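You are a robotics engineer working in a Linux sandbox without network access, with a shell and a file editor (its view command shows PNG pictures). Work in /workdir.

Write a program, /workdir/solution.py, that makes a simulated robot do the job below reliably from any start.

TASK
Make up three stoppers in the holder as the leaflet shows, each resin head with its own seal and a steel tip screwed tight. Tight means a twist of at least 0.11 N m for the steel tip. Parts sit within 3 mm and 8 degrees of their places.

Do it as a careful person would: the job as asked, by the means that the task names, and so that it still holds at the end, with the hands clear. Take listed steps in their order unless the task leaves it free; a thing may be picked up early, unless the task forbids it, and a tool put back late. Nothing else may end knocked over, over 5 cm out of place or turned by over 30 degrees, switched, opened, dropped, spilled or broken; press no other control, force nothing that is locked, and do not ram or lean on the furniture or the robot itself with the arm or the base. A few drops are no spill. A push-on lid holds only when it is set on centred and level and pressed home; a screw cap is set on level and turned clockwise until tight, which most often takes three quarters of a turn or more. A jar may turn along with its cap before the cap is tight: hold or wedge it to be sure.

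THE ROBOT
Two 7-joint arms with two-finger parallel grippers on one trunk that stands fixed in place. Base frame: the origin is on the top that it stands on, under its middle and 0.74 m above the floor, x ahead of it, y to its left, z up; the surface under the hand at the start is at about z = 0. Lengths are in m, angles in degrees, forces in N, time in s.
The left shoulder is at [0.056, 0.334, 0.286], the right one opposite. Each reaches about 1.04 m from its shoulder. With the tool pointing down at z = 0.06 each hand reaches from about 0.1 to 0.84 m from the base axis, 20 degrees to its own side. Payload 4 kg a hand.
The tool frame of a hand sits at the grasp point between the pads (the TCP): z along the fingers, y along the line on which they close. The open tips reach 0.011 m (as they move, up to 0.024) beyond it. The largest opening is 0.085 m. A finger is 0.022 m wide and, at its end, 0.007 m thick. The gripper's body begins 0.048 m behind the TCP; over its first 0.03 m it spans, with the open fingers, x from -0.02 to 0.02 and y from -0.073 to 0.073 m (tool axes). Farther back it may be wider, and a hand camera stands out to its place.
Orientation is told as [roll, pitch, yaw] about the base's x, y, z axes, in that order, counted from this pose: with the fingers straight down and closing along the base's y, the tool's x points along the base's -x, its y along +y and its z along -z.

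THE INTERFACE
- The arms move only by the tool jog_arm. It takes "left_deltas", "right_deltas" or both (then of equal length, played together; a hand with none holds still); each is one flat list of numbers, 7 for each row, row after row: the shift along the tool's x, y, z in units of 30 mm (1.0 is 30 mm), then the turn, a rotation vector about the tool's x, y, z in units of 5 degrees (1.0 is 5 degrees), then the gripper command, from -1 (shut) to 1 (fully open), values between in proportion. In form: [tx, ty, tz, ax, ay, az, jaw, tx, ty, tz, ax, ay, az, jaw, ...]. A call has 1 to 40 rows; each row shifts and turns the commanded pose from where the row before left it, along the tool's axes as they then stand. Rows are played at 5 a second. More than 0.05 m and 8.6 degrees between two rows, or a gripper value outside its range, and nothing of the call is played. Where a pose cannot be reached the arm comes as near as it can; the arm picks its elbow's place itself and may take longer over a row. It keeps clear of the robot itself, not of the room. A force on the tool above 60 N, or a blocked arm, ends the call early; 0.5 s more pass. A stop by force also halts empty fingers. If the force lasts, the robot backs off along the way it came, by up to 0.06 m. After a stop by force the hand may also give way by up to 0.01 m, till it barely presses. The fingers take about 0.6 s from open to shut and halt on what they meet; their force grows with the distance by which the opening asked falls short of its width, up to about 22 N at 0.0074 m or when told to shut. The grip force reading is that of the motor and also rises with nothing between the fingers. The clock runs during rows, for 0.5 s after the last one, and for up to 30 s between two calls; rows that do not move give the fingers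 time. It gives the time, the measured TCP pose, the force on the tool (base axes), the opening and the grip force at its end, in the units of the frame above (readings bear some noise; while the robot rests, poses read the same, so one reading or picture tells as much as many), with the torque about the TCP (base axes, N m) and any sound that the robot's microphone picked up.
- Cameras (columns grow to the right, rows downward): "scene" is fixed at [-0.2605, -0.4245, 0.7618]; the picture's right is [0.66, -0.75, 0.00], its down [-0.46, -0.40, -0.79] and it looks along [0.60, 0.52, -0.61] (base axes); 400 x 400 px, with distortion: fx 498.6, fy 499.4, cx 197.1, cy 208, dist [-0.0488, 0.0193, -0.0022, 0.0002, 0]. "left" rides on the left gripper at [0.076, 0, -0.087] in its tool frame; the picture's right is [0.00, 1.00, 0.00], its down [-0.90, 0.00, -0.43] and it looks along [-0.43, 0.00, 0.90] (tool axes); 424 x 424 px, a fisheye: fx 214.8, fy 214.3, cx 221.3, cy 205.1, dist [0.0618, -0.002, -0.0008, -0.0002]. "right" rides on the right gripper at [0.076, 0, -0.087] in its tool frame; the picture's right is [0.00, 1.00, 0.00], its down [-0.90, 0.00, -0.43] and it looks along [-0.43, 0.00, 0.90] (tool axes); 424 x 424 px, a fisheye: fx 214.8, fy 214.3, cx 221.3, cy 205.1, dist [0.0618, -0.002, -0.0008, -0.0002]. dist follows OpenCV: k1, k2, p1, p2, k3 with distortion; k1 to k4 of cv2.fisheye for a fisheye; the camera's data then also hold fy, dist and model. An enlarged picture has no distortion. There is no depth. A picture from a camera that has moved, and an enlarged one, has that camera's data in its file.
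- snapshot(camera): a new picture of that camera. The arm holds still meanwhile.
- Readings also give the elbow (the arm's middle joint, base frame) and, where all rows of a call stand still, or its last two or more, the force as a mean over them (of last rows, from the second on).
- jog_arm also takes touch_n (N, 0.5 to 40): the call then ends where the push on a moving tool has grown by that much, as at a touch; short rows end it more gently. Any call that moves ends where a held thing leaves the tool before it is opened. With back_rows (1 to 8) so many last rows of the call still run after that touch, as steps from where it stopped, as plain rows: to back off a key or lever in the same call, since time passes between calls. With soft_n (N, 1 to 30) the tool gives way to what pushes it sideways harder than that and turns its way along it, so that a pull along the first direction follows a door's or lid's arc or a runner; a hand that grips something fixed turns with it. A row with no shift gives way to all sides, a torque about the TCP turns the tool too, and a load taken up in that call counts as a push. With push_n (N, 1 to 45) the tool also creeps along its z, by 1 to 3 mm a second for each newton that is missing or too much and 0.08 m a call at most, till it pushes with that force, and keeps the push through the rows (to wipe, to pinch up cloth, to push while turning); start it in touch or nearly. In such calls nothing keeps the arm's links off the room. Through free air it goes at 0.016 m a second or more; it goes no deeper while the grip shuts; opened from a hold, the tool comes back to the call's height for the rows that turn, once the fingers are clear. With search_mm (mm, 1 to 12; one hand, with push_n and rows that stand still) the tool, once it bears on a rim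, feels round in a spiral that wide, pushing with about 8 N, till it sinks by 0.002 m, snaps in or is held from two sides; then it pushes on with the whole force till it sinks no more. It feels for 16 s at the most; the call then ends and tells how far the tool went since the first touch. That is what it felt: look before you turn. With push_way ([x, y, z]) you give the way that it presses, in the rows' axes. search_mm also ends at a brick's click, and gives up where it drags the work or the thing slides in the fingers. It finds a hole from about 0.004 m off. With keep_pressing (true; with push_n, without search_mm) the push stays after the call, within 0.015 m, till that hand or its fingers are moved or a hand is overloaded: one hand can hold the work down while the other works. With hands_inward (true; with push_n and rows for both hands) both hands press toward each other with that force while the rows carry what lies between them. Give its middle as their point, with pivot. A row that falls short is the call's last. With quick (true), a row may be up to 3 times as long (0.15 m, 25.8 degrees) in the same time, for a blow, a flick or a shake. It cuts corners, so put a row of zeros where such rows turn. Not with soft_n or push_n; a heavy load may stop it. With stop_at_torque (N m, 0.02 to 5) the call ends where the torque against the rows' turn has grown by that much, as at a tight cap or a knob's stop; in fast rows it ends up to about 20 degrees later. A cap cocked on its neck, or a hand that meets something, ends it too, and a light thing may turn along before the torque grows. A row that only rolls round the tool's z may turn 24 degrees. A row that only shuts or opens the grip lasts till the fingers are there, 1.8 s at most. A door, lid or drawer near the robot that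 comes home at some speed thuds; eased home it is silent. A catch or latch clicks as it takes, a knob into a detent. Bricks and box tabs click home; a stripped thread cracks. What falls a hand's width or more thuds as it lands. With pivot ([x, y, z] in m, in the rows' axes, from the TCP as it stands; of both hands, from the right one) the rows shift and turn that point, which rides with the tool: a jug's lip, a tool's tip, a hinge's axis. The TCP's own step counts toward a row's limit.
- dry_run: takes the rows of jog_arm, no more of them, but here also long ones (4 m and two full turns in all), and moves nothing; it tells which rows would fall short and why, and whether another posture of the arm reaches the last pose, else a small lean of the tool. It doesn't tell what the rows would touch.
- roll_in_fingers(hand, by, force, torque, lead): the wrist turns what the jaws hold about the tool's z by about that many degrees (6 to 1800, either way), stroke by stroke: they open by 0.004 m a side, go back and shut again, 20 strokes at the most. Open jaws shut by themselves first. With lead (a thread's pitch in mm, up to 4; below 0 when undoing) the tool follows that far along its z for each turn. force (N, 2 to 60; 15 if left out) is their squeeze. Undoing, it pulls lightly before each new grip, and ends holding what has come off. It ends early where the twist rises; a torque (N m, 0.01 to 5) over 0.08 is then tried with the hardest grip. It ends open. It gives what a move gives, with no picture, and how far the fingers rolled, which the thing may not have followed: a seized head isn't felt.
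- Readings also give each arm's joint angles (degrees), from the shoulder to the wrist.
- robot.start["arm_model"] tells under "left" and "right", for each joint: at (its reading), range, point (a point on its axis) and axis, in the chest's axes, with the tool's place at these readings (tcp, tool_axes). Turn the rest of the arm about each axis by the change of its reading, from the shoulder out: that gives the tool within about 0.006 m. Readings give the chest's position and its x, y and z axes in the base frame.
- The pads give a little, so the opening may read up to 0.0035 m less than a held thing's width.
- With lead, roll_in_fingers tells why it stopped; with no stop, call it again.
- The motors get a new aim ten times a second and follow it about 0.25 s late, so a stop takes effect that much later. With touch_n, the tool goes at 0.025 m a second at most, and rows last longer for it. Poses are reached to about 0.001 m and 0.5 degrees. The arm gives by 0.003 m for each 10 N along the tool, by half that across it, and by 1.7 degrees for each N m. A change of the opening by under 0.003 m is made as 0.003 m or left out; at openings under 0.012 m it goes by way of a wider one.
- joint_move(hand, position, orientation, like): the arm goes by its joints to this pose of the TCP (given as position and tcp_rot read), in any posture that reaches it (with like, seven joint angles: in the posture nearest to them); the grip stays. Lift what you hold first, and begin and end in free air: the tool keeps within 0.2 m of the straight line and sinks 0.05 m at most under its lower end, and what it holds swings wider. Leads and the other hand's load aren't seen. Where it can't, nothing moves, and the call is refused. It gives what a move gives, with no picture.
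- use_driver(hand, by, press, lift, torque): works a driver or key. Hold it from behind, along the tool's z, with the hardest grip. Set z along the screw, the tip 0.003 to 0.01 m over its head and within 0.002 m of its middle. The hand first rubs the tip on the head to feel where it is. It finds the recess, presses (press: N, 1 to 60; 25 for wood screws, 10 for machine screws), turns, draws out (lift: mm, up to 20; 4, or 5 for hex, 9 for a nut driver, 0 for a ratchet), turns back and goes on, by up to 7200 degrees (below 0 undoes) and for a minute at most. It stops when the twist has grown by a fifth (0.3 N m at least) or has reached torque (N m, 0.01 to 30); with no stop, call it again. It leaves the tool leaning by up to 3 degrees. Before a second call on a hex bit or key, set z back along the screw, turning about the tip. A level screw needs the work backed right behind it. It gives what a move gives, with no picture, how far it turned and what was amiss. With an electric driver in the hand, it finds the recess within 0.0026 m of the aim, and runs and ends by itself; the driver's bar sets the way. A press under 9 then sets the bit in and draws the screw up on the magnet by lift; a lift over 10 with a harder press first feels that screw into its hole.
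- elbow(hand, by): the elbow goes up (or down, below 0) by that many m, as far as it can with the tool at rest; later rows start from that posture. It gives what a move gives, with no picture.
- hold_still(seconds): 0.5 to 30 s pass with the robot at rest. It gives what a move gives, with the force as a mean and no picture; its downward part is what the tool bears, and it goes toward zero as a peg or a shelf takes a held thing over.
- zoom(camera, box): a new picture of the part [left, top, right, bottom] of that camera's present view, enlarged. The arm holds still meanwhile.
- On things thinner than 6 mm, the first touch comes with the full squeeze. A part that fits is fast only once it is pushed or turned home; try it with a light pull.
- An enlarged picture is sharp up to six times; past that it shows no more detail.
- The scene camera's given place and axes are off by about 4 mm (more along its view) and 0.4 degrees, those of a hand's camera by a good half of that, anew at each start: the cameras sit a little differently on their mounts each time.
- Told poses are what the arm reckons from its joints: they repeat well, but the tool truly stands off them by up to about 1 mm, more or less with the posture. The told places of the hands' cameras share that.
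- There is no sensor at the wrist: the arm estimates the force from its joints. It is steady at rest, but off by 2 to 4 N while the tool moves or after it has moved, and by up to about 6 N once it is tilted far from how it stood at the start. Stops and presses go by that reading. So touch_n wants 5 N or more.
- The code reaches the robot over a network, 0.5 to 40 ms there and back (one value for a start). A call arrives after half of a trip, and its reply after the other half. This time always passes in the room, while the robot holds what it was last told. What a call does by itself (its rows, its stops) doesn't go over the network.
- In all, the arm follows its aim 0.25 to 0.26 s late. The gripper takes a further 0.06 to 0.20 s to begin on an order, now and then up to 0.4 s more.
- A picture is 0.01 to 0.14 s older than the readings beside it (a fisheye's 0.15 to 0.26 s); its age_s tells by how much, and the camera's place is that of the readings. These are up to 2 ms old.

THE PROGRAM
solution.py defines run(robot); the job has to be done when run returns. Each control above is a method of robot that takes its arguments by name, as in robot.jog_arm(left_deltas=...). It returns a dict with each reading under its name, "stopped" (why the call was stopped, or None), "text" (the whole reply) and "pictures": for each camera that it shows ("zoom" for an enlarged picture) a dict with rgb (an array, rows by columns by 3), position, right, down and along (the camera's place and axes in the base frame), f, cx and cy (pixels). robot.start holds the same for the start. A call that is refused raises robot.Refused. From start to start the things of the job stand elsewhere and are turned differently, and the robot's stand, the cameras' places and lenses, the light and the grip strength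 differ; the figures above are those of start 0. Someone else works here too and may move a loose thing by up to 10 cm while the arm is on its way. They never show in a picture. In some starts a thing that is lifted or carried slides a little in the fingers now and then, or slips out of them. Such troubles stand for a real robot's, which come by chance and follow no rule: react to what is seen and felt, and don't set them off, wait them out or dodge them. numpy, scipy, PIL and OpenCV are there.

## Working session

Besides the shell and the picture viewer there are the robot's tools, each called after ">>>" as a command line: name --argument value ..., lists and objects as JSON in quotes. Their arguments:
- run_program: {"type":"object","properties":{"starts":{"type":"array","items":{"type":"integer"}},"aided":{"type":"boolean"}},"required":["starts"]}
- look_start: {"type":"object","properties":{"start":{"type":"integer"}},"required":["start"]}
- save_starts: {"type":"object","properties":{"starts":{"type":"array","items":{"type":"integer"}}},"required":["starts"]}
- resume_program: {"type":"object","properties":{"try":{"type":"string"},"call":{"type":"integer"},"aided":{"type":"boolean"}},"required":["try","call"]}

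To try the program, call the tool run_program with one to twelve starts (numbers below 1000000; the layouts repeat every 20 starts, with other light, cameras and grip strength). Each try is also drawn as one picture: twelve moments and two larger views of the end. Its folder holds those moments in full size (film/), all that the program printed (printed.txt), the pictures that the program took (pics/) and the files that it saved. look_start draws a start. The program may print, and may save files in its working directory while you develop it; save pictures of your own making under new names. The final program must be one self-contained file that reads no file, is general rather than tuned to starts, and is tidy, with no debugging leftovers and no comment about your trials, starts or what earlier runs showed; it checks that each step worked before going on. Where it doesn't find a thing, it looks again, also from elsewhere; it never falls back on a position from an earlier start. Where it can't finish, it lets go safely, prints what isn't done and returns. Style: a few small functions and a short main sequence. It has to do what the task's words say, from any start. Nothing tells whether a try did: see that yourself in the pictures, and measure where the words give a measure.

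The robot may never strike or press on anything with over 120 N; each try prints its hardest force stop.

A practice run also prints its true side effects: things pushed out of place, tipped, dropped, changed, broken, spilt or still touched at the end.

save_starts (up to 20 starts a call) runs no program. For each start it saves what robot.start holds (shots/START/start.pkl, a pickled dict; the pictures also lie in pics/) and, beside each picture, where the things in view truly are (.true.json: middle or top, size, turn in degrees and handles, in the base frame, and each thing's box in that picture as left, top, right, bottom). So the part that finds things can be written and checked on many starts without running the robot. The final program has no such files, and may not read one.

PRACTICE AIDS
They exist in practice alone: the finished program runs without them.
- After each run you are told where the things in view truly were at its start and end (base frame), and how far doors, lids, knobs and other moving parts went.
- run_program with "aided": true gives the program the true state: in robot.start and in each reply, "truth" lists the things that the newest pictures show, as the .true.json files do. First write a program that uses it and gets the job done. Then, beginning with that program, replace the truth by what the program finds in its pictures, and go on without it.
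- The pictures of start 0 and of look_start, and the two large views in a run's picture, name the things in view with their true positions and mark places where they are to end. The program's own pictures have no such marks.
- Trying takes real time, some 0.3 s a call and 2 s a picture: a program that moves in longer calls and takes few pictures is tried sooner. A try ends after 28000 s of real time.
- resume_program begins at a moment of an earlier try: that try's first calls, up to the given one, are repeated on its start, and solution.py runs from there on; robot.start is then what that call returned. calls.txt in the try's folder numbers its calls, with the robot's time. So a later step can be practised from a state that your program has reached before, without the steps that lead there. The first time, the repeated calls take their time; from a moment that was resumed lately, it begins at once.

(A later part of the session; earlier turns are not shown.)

```bash
cd /workdir && wc -l src/*.py && cat tools/build.sh && cat tmp/dev.py
```

```text
  212 src/1_parts.py
  161 src/2_arm.py
  220 src/3_motion.py
  182 src/4_vision.py
  133 src/5_eyes.py
  286 src/6_job.py
 1194 total
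#!/bin/bash
cd /workdir; if [ "$1" = dev ]; then cat src/*.py tmp/dev.py > solution.py; else cat src/*.py > solution.py; fi; python3 -c "import ast;ast.parse(open('solution.py').read())"; python3 -m pyflakes solution.py 2>/dev/null | head


import time, json, traceback
_log = open('log.txt', 'w', buffering=1)
_state = {'n': 0, 'body': None}
def _say(*a): print(f"[{_state['n']}]", *a, file=_log)
def _mm(v): return np.round(np.asarray(v, float) * 1000, 1).tolist()
def _part(p): return None if p is None else f"{p.kind.name} {_mm(p.middle)} yaw {p.yaw:.0f} pitch {p.pitch}"
_print = print
def print(*a, **k):
    _print(*a, **k)
    if 'file' not in k: _say('PRINT', *a)
class _Proxy:
    def __init__(s, r): s.r, s.start, s.Refused = r, r.start, r.Refused
    def __getattr__(s, name):
        def f(**k):
            _state['n'] += 1
            try: rep = getattr(s.r, name)(**k)
            except s.Refused as e:
                _say(name, 'REFUSED', str(e)[:300], k.get('hand'), np.round(k.get('like', 0)).tolist(), 'from', _state['last'].get(f"{k.get('hand')}_joint angles")); raise
            if 'time_s' in rep: _state['last'] = rep
            hand = k.get('hand') or k.get('camera') or ('left' if 'left_deltas' in k else 'right')
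            opts = {a: b for a, b in k.items() if a in ('touch_n', 'push_n', 'search_mm', 'by', 'torque')}
            if name == 'dry_run':
                if 'every row' not in rep['text']: _say(name, rep['text'][:300])
            elif name != 'zoom' and name != 'hold_still':
                _say(name, hand, opts or '', f"t={rep['time_s']:.0f}", _mm(rep[hand + '_position']), [round(x) for x in rep[hand + '_tcp_rot']], 'w', round(rep[hand + '_gripper_width'] * 1000, 1), 'F', rep[hand + '_force'], (rep['stopped'] or '')[:150], rep.get('sound') or '')
                if name == 'roll_in_fingers' or 'search_mm' in k: _say('   ', ' | '.join(l for l in rep['text'].split('\n') if not l.startswith(('left_', 'right_', 'chest', 'time_s')))[:600], rep[hand + '_joint angles'])
            if name == 'zoom': _state['truth'] = rep.get('truth'); _state['zoom'] = (_state['n'], hand); _state['z'] = _state.get('z', -1) + 1
            return rep
        return f
def _wrap(owner, name, show):
    old = owner[name] if isinstance(owner, dict) else getattr(owner, name)
    def new(*a, **k):
        t = time.process_time(); out = old(*a, **k); line = show(out, *a, **k)
        if line: _say(name.upper(), line, f'cpu {time.process_time() - t:.1f}')
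        return out
    owner.__setitem__(name, new) if isinstance(owner, dict) else setattr(owner, name, new)
_records = []
def _ident(out, picture, point, kinds, least):
    T = [t for t in _state.get('truth') or [] if np.hypot(*(np.array(t['centre']) - point)[:2]) < 0.03]
    _records.append(dict(zoom=_state['z'], call=_state['zoom'][0], eye=picture.eye.tolist(), point=np.asarray(point).tolist(), kinds=[x.name for x in kinds], out=_part(out), truth=T))
    return f"at {_mm(point)} -> {_part(out)} " + (f'score {likeness(picture, *refine(picture, out)):.2f} ' if out else '') + ' '.join(f"TRUE {t['name']} {_mm(t['centre'])} {t['yaw']} {t['tilt']}" for t in T)
_wrap(globals(), 'identify', _ident)
_wrap(globals(), 'measure_holder', lambda o, *a: f'{_mm(o[0].foot)} {o[0].yaw:.2f} {o[1]:.2f}')
_wrap(Eyes, 'survey', lambda o, e: f'{e.room.holder} {e.room.leaflet}')
_wrap(Eyes, 'calibrate', lambda o, e: f'{_mm(e.room.holder.foot)} {e.room.holder.yaw:.2f} {[_mm(x) for x in e.offset.values()]}')
_wrap(Eyes, 'scan', lambda o, e, p, d: f'{_mm(p)} {d} missing {[k.name for k in e.room.missing()]} others {len(e.room.others)}')
_wrap(Job, 'insert', lambda o, j, i: f'{_part(o)} aim {_mm(carry(j.held[1], j.held[2], o, 0).place)}')
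_wrap(Job, 'put_down', lambda o, j, p: f'{_part(j.room.loose[-1])} tilt {np.degrees(np.arcsin(j.held[2].axes[2,0])):.0f}')
_wrap(Job, 'add', lambda o, j, k, i: f'DONE {k.name} {i}')
_old_confirm = Eyes.confirm
def _confirm(e, hand, part):
    z = e.zoom
    def zoom(*a):
        pic = z(*a); seen, score = refine(pic, part); _say('CONFIRM', part.kind.name, _mm(seen.foot - part.foot), f'{score:.2f} tint {tint_error(pic, seen):.2f}')
        _records.append(dict(zoom=_state['z'], call=_state['zoom'][0], eye=pic.eye.tolist(), point=part.foot.tolist(), kinds=[part.kind.name], out='confirm', yaw=float(part.yaw))); return pic
    e.zoom = zoom
    try: return _old_confirm(e, hand, part)
    finally: del e.zoom
Eyes.confirm = _confirm
_run = run
def run(robot):
    try: _run(_Proxy(robot))
    finally: json.dump(_records, open('records.json', 'w')); _say('cpu', time.process_time())
```

```bash
cd /workdir && cat src/1_parts.py src/2_arm.py
```

```text
"""Make up three bottle stoppers in their holder: heads, then seals, then steel tips.

The hand cameras find the holder, the leaflet and the parts by their outlines. Every arm
posture and path is checked against a model of the room that is built from those pictures.
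A part that can't be taken from straight above, such as a tip on its side, is first stood on
a free spot of the bench. Lengths are in metres, angles in degrees, joints in radians.
"""
from contextlib import suppress
from dataclasses import dataclass, replace
from functools import cached_property

import cv2
import numpy as np
from scipy.spatial.transform import Rotation

UP = np.array([0.0, 0.0, 1.0])
FINGERS_DOWN = np.diag([-1.0, 1.0, -1.0])
HANDS = ("left", "right")
FULL_OPENING = 0.085
FINGER_HALF = 0.011

HOLDER_SIZE = np.array([0.0716, 0.219, 0.026])
HOLDER_TABS = np.array([0.026, 0.266, 0.005])
POCKET_PITCH = 0.072
THREAD_PITCH, THREAD_LENGTH = 1.0, 0.003    # the pitch is in mm
TIGHT = 0.16            # N m; well over the 0.11 that is asked for
LEAFLET_WIDTH, LEAFLET_DEPTH, LEAFLET_HEIGHT = 0.42, 0.135, 0.265


class Failed(Exception):
    """A step did not work out; it may be tried again after a new look."""


class Unfinished(Exception):
    """The job can't be carried on."""


class OutOfReach(Failed):
    """The arm can't make a move, and has not begun it."""


def turn(axis, degrees):
    return Rotation.from_euler(axis, degrees, degrees=True).as_matrix()


def attitude(yaw, tilt=0.0):
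    """Tool axes for a yaw and a tilt about the closing line; below 0 the camera is low."""
    return turn("z", yaw) @ turn("y", tilt) @ FINGERS_DOWN


def finger_reach(opening):
    """How far the finger tips stand beyond the TCP."""
    return 0.0237 - 2.1 * (opening - 0.008) ** 2


def lathe(profile, flats=0):
    """The corners of a prism or, with no flats, of a round body, from (half width, height) pairs."""
    count = flats or 24
    angles = (np.arange(count) + 0.5) * 2 * np.pi / count
    ring = np.c_[np.cos(angles), np.sin(angles), np.zeros(count)] / (np.cos(np.pi / count) if flats else 1)
    return np.vstack([ring * half + UP * height for half, height in profile])


@dataclass(frozen=True, eq=False)
class Kind:
    """One sort of part: its shape, its colour and how it sits in a stopper."""
    name: str
    width: float
    flats: int          # 0 for a round part
    body: np.ndarray    # corners round the z axis, with the base at 0
    marks: tuple        # likewise for what else shows: its top face, stud or bore
    tint: tuple         # log of its brightness over the bench's, of red / green and of blue / green
    grip: float         # finger tips over the base, when it is held upright
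    margin: float       # likewise when it is taken lying, to be stood up
    entry: float        # height of the base where it meets its pocket or stud
    seat: float         # height of the base where it comes to rest there
    pitches: tuple = (0,)   # how far its axis may dip when it lies on its side

    @property
    def opening(self):
        return self.width + 0.012


def head(name, width, flats, tint):
    half = width / 2 - 0.0002
    top = (half - 0.0016, 0.026)
    body = lathe([(top[0], 0.0), (half, 0.0016), (half, 0.0244), top], flats)
    marks = lathe([top], flats), lathe([(0.0029, 0.026), (0.0029, 0.0545)])
    return Kind(name, width, flats, body, marks, tint, 0.015, 0.003, 0.027, 0.015)


def seal(name, tint):
    top = (0.0095, 0.022)
    body = lathe([(top[0], 0.0), (0.0116, 0.0035), (0.0116, 0.0185), top])
    return Kind(name, 0.022, 0, body, (lathe([top]), lathe([(0.0033, 0.021)])), tint, 0.004, 0.001, 0.070, 0.041)


def tip_strokes():
    """The knurl and the bore; each stroke shows where its vector times the line of sight is over 1."""
    low, high, bore = lathe([(0.01, 0.002), (0.01, 0.0115), (0.0032, 0.0)]).reshape(3, -1, 3)
    strokes = np.vstack([np.stack([low, high], 1), np.stack([bore, np.roll(bore, 1, 0)], 1)])
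    return strokes, np.vstack([low * [140, 140, 0], np.tile(-3 * UP, (len(bore), 1))])


TIP_STROKES, TIP_FACING = tip_strokes()
HEADS = (head("square head", 0.032, 4, (0.1, 0.58, -1.1)),
         head("six-sided head", 0.036, 6, (0.0, -1.05, 0.02)),
         head("eight-sided head", 0.036, 8, (0.1, 0.52, 0.7)))
SEALS = (seal("black seal", (-0.55, 0.02, 0.02)),
         seal("white seal", (0.75, 0.01, 0.0)),
         seal("red seal", (-0.1, 1.15, -0.05)))
TIP = Kind("steel tip", 0.02, 0,
           lathe([(0.009, 0.0), (0.01, 0.0015), (0.01, 0.012), (0.009, 0.017), (0.0036, 0.029), (0.0012, 0.031)]),
           (), (-0.2, 0.2, -0.2), 0.0025, -0.002, 0.070, 0.066, (13, 8, 22))
STOPPERS = tuple(zip(HEADS, SEALS, [TIP] * 3))


@dataclass(frozen=True, eq=False)
class Part:
    """A part at rest: upright with a flat facing yaw, or on its side pointing to yaw."""
    kind: Kind
    foot: np.ndarray    # the point of the surface under the middle of its base
    yaw: float = 0.0
    pitch: float = None

    @property
    def lying(self):
        return self.pitch is not None

    @cached_property
    def axes(self):
        return turn("z", self.yaw) @ turn("y", 90 + self.pitch if self.lying else 0)

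    @cached_property
    def base(self):
        return self.foot - UP * (self.kind.body @ self.axes[2]).min()

    @cached_property
    def middle(self):
        return self.base + self.axes[:, 2] * self.kind.body[:, 2].max() / 2

    @cached_property
    def bounds(self):
        """An upright cylinder round the part, as x, y, radius and top."""
        corners = self.world(np.vstack([self.kind.body, *self.kind.marks]))
        radius = np.linalg.norm((corners - self.middle)[:, :2], axis=1).max()
        return [*self.middle[:2], radius, corners[:, 2].max()]

    def world(self, points):
        return points @ self.axes.T + self.base

    def moved(self, shift):
        return replace(self, foot=self.foot + shift)

    def turned(self, degrees, pitch):
        other = replace(self, yaw=self.yaw + degrees, pitch=pitch)
        return other.moved((self.middle - other.middle) * [1, 1, 0])

    def strokes(self, picture):
        strokes = [picture.outline(self.world(corners)) for corners in (self.kind.body, *self.kind.marks)]
        if self.kind is TIP:
            sight = (picture.eye - self.middle) @ self.axes
            strokes.append(self.world(TIP_STROKES[TIP_FACING @ sight > np.linalg.norm(sight)]))
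        return np.vstack(strokes)


@dataclass(frozen=True, eq=False)
class Furniture:
    """A large thing on the bench, with axes of its own."""
    foot: np.ndarray
    yaw: float

    def local(self, points):
        return (points - self.foot) @ turn("z", self.yaw)

    def world(self, points):
        return np.asarray(points) @ turn("z", self.yaw).T + self.foot

    def moved(self, shift, degrees=0.0):
        return replace(self, foot=self.foot + shift, yaw=self.yaw + degrees)


class Holder(Furniture):
    """The foot is under its middle; the square pocket lies toward its y."""

    def pocket(self, index):
        return self.world([0.0, (1 - index) * POCKET_PITCH, 0.0])

    def strokes(self, picture):
        top = HOLDER_SIZE * [[0.5, 0.5, 1], [0.5, -0.5, 1], [-0.5, -0.5, 1], [-0.5, 0.5, 1]]
        rims = [self.world(lathe([(kind.width / 2 + 0.001, HOLDER_SIZE[2])], kind.flats))
                + self.pocket(index) - self.foot for index, kind in enumerate(HEADS)]
        return np.vstack([picture.outline(corners) for corners in (self.world(top), *rims)])

    def distance(self, points):
        return np.minimum(*(box_distance(self.local(points), -size / 2, size * [0.5, 0.5, 1])
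                            for size in (HOLDER_SIZE, HOLDER_TABS)))


class Leaflet(Furniture):
    """The foot is the middle of its front edge; it leans back along its x."""

    def strokes(self, picture):
        side, rise = np.array([0, LEAFLET_WIDTH / 2, 0]), np.array([LEAFLET_DEPTH, 0, LEAFLET_HEIGHT]) / 2
        return self.world([[side + rise, side], [side, -side], [-side, rise - side]])

    def distance(self, points):
        x, y, z = np.moveaxis(self.local(points), -1, 0)
        front = (LEAFLET_DEPTH * z - LEAFLET_HEIGHT * x) / np.hypot(LEAFLET_HEIGHT, LEAFLET_DEPTH)
        return np.maximum.reduce([front, np.abs(y) - LEAFLET_WIDTH / 2, z - LEAFLET_HEIGHT])


class Arm:
    """Kinematics of one arm, and the balls that stand for it in clearance checks."""
    SWIVELS = np.radians([0, -20, 20, -45, 45, -70, 70])
    LINK_RADII = np.array([0.062, 0.055, 0.05, 0.05, 0.055, 0.062, 0.052, 0.05, 0.05, 0.056])

    def __init__(self, start, name):
        model = start["arm_model"][name]
        chest, origin = np.array(start["chest axes"]), np.array(start["chest position"])
        self.at, self.limits = np.radians(model["at"]), np.radians(model["range"])
        self.points = np.array(model["point"]) @ chest + origin
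        self.spins = np.array(model["axis"]) @ chest
        self.spins /= np.linalg.norm(self.spins, axis=1, keepdims=True)
        self.tcp = np.array(model["tcp"]) @ chest + origin
        self.tool = Rotation.from_matrix((np.array(model["tool_axes"]) @ chest).T).as_matrix()
        tcp, tool, points, spins = (x[0] for x in self.forward(np.zeros((1, 7))))
        self.straight, self.signs, self.shoulder = tool, np.sign(spins.sum(axis=1)), points[1]
        self.upper, self.fore, self.hand = np.diff([*points[[1, 3, 5], 2], tcp[2]])

    def forward(self, q):
        """TCP, tool axes, joint places and joint axes for each row of joint angles."""
        axes, shift = np.tile(np.eye(3), (len(q), 1, 1)), np.zeros((len(q), 3))
        points, spins = [], []
        for point, spin, angle in zip(self.points, self.spins, (q - self.at).T):
            points.append(axes @ point + shift)
            spins.append(axes @ spin)
            axes = axes @ Rotation.from_rotvec(np.outer(angle, spin)).as_matrix()
            shift = points[-1] - axes @ point
        return axes @ self.tcp + shift, axes @ self.tool, np.stack(points, 1), np.stack(spins, 1)

    def follow(self, q, places, axes, steps=6):
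        """Joint angles for the poses by least motion from q, and whether they get there."""
        for _ in range(steps):
            tcp, tool, points, spins = self.forward(q)
            twist = Rotation.from_matrix(axes @ tool.transpose(0, 2, 1)).as_rotvec()
            error = np.c_[places - tcp, 0.3 * twist]
            rates = np.concatenate([np.cross(spins, tcp[:, None] - points), 0.3 * spins], 2)
            gram = rates.transpose(0, 2, 1) @ rates + 1e-4 * np.eye(6)
            q = q + np.clip(rates @ np.linalg.solve(gram, error[..., None]), -0.3, 0.3)[..., 0]
        return q, (np.linalg.norm(error, axis=1) < 5e-4) & (self.slack(q) > 0.015)

    def slack(self, q):
        return np.minimum(q - self.limits[:, 0], self.limits[:, 1] - q).min(axis=1)

    def postures(self, places, axes):
        """Rough joint angles for each pose, elbow swung and wrist flipped, and whose they are."""
        swivels = len(self.SWIVELS)
        which = np.repeat(np.arange(len(places)), swivels)
        swivel = np.tile(self.SWIVELS, len(places))[:, None]
        line = (places - self.hand * axes[:, :, 2] - self.shoulder)[which]
        span = np.linalg.norm(line, axis=1, keepdims=True)
        line /= span
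        side = np.cross(UP, line)
        side /= np.linalg.norm(side, axis=1, keepdims=True) + 1e-9
        out = np.cos(swivel) * np.cross(line, side) + np.sin(swivel) * side
        rise, inner = (np.arccos(np.clip((a * a + b * b - c * c) / (2 * a * b), -0.999, 0.999))
                       for a, b, c in ((self.upper, span, self.fore), (self.upper, self.fore, span)))
        along, across = np.cos(rise) * line + np.sin(rise) * out, np.sin(rise) * line - np.cos(rise) * out
        upper = np.stack([across, np.cross(along, across), along], 2)
        fore = upper @ Rotation.from_rotvec((np.pi - inner) * [0, 1, 0]).as_matrix()
        shoulder = euler_zyz(upper)
        shoulder = np.where(np.abs(shoulder[0][:, 2:]) < 2.0, *shoulder)
        wrists = euler_zyz(fore.transpose(0, 2, 1) @ axes[which] @ self.straight.T)
        q = np.vstack([np.c_[shoulder, np.pi - inner, wrist] for wrist in wrists]) * self.signs
        near = np.tile(span[:, 0] < self.upper + self.fore, 2) & (self.slack(q) > -0.1)
        return q[near], np.tile(which, 2)[near]

    def balls(self, q, opening, load=0.0):
        """Centres and radii: first the links, then the hand from the wrist to the finger tips."""
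        tcp, tool, points, _ = self.forward(q)
        links = [points[:, a] + share * (points[:, b] - points[:, a])
                 for a, b, shares in ((1, 3, (0, 0.2, 0.4, 0.6, 0.8)), (3, 5, (0, 0.25, 0.5, 0.75, 1)))
                 for share in shares]
        hand = hand_balls(opening, load)
        centres = tcp[:, None] + hand[:, :3] @ tool.transpose(0, 2, 1)
        return np.concatenate([np.stack(links, 1), centres], 1), np.r_[self.LINK_RADII, hand[:, 3]]


def euler_zyz(axes):
    """Both sets of angles about z, y and z that give these axes."""
    first = np.c_[np.arctan2(axes[:, 1, 2], axes[:, 0, 2]), np.arccos(np.clip(axes[:, 2, 2], -1, 1)),
                  np.arctan2(axes[:, 2, 1], -axes[:, 2, 0])]
    second = first * [1, -1, 1] - np.sign(first) * [np.pi, 0, np.pi]
    return first, second


def hand_balls(opening, load):
    """The wrist, the cameras, the gripper and its load as x, y, z and radius in the tool frame."""
    pad, tip = opening / 2, finger_reach(opening)
    half = [(0.0055, pad + 0.0045, tip - 0.0055, 0.0055), (-0.0055, pad + 0.0045, tip - 0.0055, 0.0055),
            (0.004, pad + 0.008, tip - 0.017, 0.0095), (-0.004, pad + 0.008, tip - 0.017, 0.0095),
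            (0.0, pad + 0.012, tip - 0.036, 0.018), (0.0, pad / 2 + 0.032, -0.038, 0.022),
            (0.0, pad / 3 + 0.036, -0.066, 0.025), (0.06, 0.028, -0.153, 0.024)]
    middle = [(0.0, 0.0, -0.255, 0.05), (0.0, 0.0, -0.205, 0.05), (0.0, 0.0, -0.155, 0.05),
              (0.0, 0.0, -0.108, 0.043), (0.0, 0.0, -0.07, 0.032), (0.078, 0.0, -0.1, 0.026),
              (0.0, 0.0, 0.02 if load else -0.07, load)]
    return np.vstack([middle, half, np.array(half) * [1, -1, 1, 1]])


def box_distance(points, low, high):
    outside = np.maximum(low - points, points - high)
    return np.linalg.norm(np.maximum(outside, 0), axis=-1) + np.minimum(outside.max(axis=-1), 0)


def rod_distance(points, start, end):
    start, line = np.asarray(start), np.subtract(end, start)
    share = np.clip((points - start) @ line / (line @ line), 0, 1)
    return np.linalg.norm(points - start - share[..., None] * line, axis=-1)


class Room:
    """What is known to stand on the bench."""

    def __init__(self):
        self.holder = self.leaflet = None
        self.loose = []         # parts that are still to be fitted
        self.others = []        # where small things stand that are no parts
        self.fitted = [[], [], []]

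    def in_use(self, points):
        """Whether these points are over the part of the bench on which parts may lie."""
        x, y, _ = (points - self.holder.foot).T
        return (points[:, 0] > -0.08) & (x < 0.33) & (-0.5 < y) & (y < 0.44)

    def bench(self, step):
        """Points all over the part of the bench that is in use and not under anything large."""
        points = self.holder.foot + grid(0.5, step)
        clear = np.minimum(self.holder.distance(points), self.leaflet.distance(points)) > 0.005
        return points[clear & self.in_use(points)]

    def furniture_distance(self, points):
        """To the leaflet and the holder, and to whatever may stand outside the work area."""
        if self.leaflet is None:
            return np.minimum(np.maximum(points[..., 2] - LEAFLET_HEIGHT, 0.3 - points[..., 0]),
                              points[..., 2] - 0.1)
        x, y, z = np.moveaxis(points - self.holder.foot, -1, 0)
        clutter = np.maximum(z - 0.07, 0.45 - np.abs(y))
        behind = np.maximum(z - 0.3, np.minimum(0.3 - x, np.maximum(0.1 - x, 0.52 - np.abs(y))))
        return np.minimum.reduce([self.leaflet.distance(points) - 0.008, self.holder.distance(points),
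                                  clutter, behind, 0.42 - x, 0.74 + y])

    def missing(self):
        """The kinds of which too few are known."""
        wanted, known = sum(STOPPERS, ()), [part.kind for part in self.parts()]
        return [kind for kind in set(wanted) if known.count(kind) < wanted.count(kind)]

    def parts(self):
        return self.loose + sum(self.fitted, [])

    def things_distance(self, points, ignore=()):
        parts = [part for part in self.parts() if part not in ignore]
        cylinders = [part.bounds for part in parts] + [[x, y, 0.02, 0.05] for x, y, _ in self.others]
        distance, low = np.ones(points.shape[:-1]), points[..., 2] < 0.2
        if cylinders:
            x, y, radius, top = np.array(cylinders).T
            near = points[low][:, None]
            beside, above = np.hypot(near[..., 0] - x, near[..., 1] - y) - radius, near[..., 2] - top
            distance[low] = (np.hypot(np.maximum(beside, 0), np.maximum(above, 0))
                             + np.minimum(np.maximum(beside, above), 0)).min(axis=1)
        return distance
```

```bash
cd /workdir && cat src/3_motion.py
```

```text
@dataclass(frozen=True, eq=False)
class Aim:
    """A pose of the tool, the pose from which it is approached, and how little it is liked."""
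    place: np.ndarray
    axes: np.ndarray
    approach: np.ndarray
    cost: float = 0.0
    part: Part = None       # the part as it is taken or set down there


@dataclass(frozen=True, eq=False)
class Plan:
    """An aim with the hand for it and the arm's posture at the start of the approach."""
    hand: str
    aim: Aim
    posture: np.ndarray
    cost: float


class Body:
    """The robot's two arms, moved so that they keep clear of the room and of each other."""
    PARKED = np.radians([-120, -5, 0, 120, 0, 60, 90])

    def __init__(self, robot, room):
        self.robot, self.room, self.state = robot, room, dict(robot.start)
        self.arms = {hand: Arm(robot.start, hand) for hand in HANDS}
        self.opening = {hand: FULL_OPENING for hand in HANDS}
        self.load = {hand: None for hand in HANDS}
        self.hover = None       # the hand that is down at work, and the place that it came from
        self.dice = np.random.default_rng(0)

    def call(self, control, **arguments):
        try:
            reply = getattr(self.robot, control)(**arguments)
        except self.robot.Refused as refusal:
            raise OutOfReach(f"{control} was refused: {refusal}") from refusal
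        self.state.update(reply)
        for hand, kind in self.load.items():
            if kind and self.width(hand) < kind.width - 0.005:
                self.load[hand] = None
                raise Failed(f"the {kind.name} slipped out of the fingers")
        return reply

    def pose(self, hand):
        return np.array(self.state[f"{hand}_position"]), turn("xyz", self.state[f"{hand}_tcp_rot"]) @ FINGERS_DOWN

    def joints(self, hand):
        return np.radians(self.state[f"{hand}_joint angles"])

    def width(self, hand):
        return self.state[f"{hand}_gripper_width"]

    def robot_distance(self, points, hands=HANDS):
        """To the trunk, the space behind it and the arms' feet and, as they now stand, to these hands' arms."""
        x, y, z = np.moveaxis(points, -1, 0)
        gaps = [box_distance(points, np.array([-0.1, -0.028, 0.085]), np.array([0.073, 0.028, 0.11])),
                rod_distance(points, (0, 0, -0.05), (0, 0, 0.045)) - 0.047,
                np.hypot(np.maximum(x + 0.26 * np.maximum(z - 0.1, 0), 0), y) - 0.02]
        gaps += [rod_distance(points, arm.shoulder * [1, 1, 0], arm.shoulder) - 0.052 for arm in self.arms.values()]
        for hand in hands:
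            centres, radii = self.arms[hand].balls(self.joints(hand)[None], self.width(hand))
            gaps += [np.linalg.norm(points - centre, axis=-1) - radius
                     for centre, radius in zip(centres[0], radii) if radius > 0.02]
        return np.minimum.reduce(gaps)

    def clearance(self, hand, q, opening, load=0.0, ignore=(), alone=False):
        """For each posture the least gap, to the room and (less a margin) to the robot."""
        centres, radii = self.arms[hand].balls(q, opening, load)
        room = np.minimum(self.room.furniture_distance(centres), self.room.things_distance(centres, ignore))
        bench = centres[..., 2] - radii + np.where(radii < 0.02, 0.01, -0.005)
        others = [] if alone else [other for other in HANDS if other != hand]
        robot = self.robot_distance(centres[:, 3:], others) - radii[3:] - 0.008
        own = np.linalg.norm(centres[:, :5, None] - centres[:, None, 10:], axis=-1) - radii[:5, None] - radii[10:]
        return np.minimum.reduce([gap.reshape(len(q), -1).min(axis=1)
                                  for gap in (room - radii, bench, robot, own - 0.008)])

    def plans(self, aims, opening, hands=HANDS, ignore=()):
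        """The aims that can be reached and approached with room to spare, the best first."""
        found = []
        places, axes, approaches = (np.array([getattr(aim, name) for aim in aims])
                                    for name in ("place", "axes", "approach"))
        for hand in hands if aims else ():
            arm = self.arms[hand]
            q, which = arm.postures(places, axes)
            gap, slack = np.ones(len(q)), np.ones(len(q))
            for share in (0.0, 0.3, 0.65, 1.0) if approaches.any() else (0.0,):
                if len(q):
                    q, reached = arm.follow(q, (places + share * approaches)[which], axes[which])
                    gap = np.minimum(gap, self.clearance(hand, q, opening, ignore=ignore, alone=True))
                    slack = np.minimum(slack, arm.slack(q))
                    q, which, gap, slack = (x[reached & (gap > 0)] for x in (q, which, gap, slack))
            costs = (0.25 * np.abs(q - self.joints(hand)).max(axis=1) + 0.4 * np.abs(q[:, 2])
                     + 0.3 * (np.abs(q[:, 4]) > 1.8) + 6 * np.maximum(0.25 - slack, 0)
                     + 2 * np.maximum(0.8 - q[:, 3], 0) + 150 * np.maximum(0.01 - gap, 0))
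            for index in np.unique(which):
                best = np.argmin(np.where(which == index, costs, np.inf))
                found.append(Plan(hand, aims[index], q[best], costs[best] + aims[index].cost))
        return sorted(found, key=lambda plan: plan.cost)

    def route(self, hand, goal):
        """Postures that lead to the goal on clear straight lines in joint space."""
        ends, limits = np.array([self.joints(hand), goal]), self.arms[hand].limits + [0.05, -0.05]
        opening, load = max(self.width(hand), 0.02), 0.028 if self.load[hand] else 0.0
        end_gaps = self.clearance(hand, ends, opening, load)

        def advance(start, end):
            q = subdivide(start, end, 0.05)
            needed = (end_gaps - 0.003 + 0.05 * np.abs(q[:, None] - ends).max(axis=2)).min(axis=1)
            return q[np.logical_and.accumulate(self.clearance(hand, q, opening, load) > np.minimum(needed, 0.025))]

        targets = (ends[0] + self.dice.random((300, 1)) * (goal - ends[0])
                   + np.linspace(0.2, 1.2, 300)[:, None] * self.dice.normal(size=(300, 7)))
        way = find_way(*ends, [goal, *np.clip(targets, *limits.T)], advance)
        if way is None:
            raise OutOfReach(f"there is no clear way for the {hand} arm")
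        return shorten(shorten(way, advance)[::-1], advance)[::-1]

    def travel(self, hand, goal):
        way = self.route(hand, goal)
        for q in np.vstack([subdivide(a, b, 0.9) for a, b in zip(way, way[1:])]):
            tcp, tool, _, _ = self.arms[hand].forward(q[None])
            angles = Rotation.from_matrix(tool[0] @ FINGERS_DOWN).as_euler("xyz", degrees=True)
            reply = self.call("joint_move", hand=hand, position=tcp[0].tolist(),
                              orientation=angles.tolist(), like=np.degrees(q).tolist())
            if reply["stopped"]:
                raise Failed(f"the {hand} arm was stopped on its way: {reply['stopped']}")

    def park(self, hand):
        if np.abs(self.joints(hand) - self.PARKED).max() > 0.5:
            self.travel(hand, self.PARKED)

    def go_to(self, plans):
        """Go to the start of the first plan whose approach the robot also finds to be in reach."""
        for plan in plans[:6]:
            try:
                self.park(HANDS[plan.hand == "left"])
                self.travel(plan.hand, plan.posture)
            except OutOfReach:
                continue
            rows = self.rows(plan.hand, plan.aim.place, plan.aim.axes, 0.02)
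            if not plan.aim.approach.any() or "fall short" not in self.robot.dry_run(**rows)["text"]:
                return plan
        raise OutOfReach("no posture reaches the place")

    def rows(self, hand, place, axes, step):
        """Arguments for jog_arm that lead straight to a pose."""
        tcp, tool = self.pose(hand)
        twist = Rotation.from_matrix(tool.T @ axes).as_rotvec(degrees=True)
        count = int(np.clip(np.ceil(max(np.linalg.norm(place - tcp) / step, np.linalg.norm(twist) / 6)), 1, 40))
        rows = []
        for _ in range(count):
            rows += [*(place - tcp) @ tool / count / 0.03, *twist / count / 5, self.jaw(hand)]
            tool = tool @ Rotation.from_rotvec(twist / count, degrees=True).as_matrix()
        return {f"{hand}_deltas": [float(x) for x in rows]}

    def jaw(self, hand):
        return 2 * self.opening[hand] / FULL_OPENING - 1

    def jog(self, hand, place, axes=None, step=0.015, **options):
        axes = self.pose(hand)[1] if axes is None else axes
        return self.call("jog_arm", **self.rows(hand, place, axes, step), **options)

    def stay(self, hand, count=1, **options):
        return self.call("jog_arm", **{f"{hand}_deltas": [0, 0, 0, 0, 0, 0, self.jaw(hand)] * count}, **options)

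    def set_jaws(self, hand, opening):
        self.opening[hand], self.load[hand] = opening, None
        self.stay(hand)

    def feel_down(self, hand, place, axes, force=7):
        """Move slowly to the pose till the tool bears on something; tells how far short it ends."""
        self.hover = self.hover or (hand, self.pose(hand)[0])
        for _ in range(4):
            before = self.pose(hand)[0][2]
            stopped = self.jog(hand, place, axes, 0.003, touch_n=force)["stopped"]
            short = self.pose(hand)[0][2] - place[2]
            if not stopped or short < 0.004 or before - place[2] - short < 0.001:
                break
        return short

    def back_out(self):
        """Take the hand that is down at work up again, the way that it came."""
        if self.hover:
            self.jog(*self.hover, step=0.008)
            self.hover = None


def subdivide(start, end, step):
    count = max(1, int(np.ceil(np.abs(end - start).max() / step)))
    return np.linspace(start, end, count + 1)[1:]


def find_way(start, goal, targets, advance):
    """Grow a tree of clear ways from either end, toward the targets in turn, till the two meet."""
    def grow(tree, target):
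        way = min(tree, key=lambda way: np.linalg.norm(way[-1] - target))
        branches = [way + [q] for q in advance(way[-1], target)[::-5]]
        tree += branches
        return branches[0] if branches else way

    trees = [[start]], [[goal]]
    for count, target in enumerate(targets):
        first = grow(trees[count % 2], target)
        second = grow(trees[1 - count % 2], first[-1])
        if np.allclose(first[-1], second[-1]):
            return (first + second[-2::-1])[::-1 if count % 2 else 1]
    return None


def shorten(way, advance):
    """The way with its corners cut wherever the straight line is clear."""
    if len(way) <= 2:
        return way
    later = [(index, q) for index in range(1, len(way)) for q in subdivide(way[index - 1], way[index], 0.3)]
    for index, q in later[::-1]:
        if index == 1 or len(advance(way[0], q)) == len(subdivide(way[0], q, 0.05)):
            rest = way[index:] if np.allclose(q, way[index]) else [q, *way[index:]]
            return [way[0], *shorten(rest, advance)]
```

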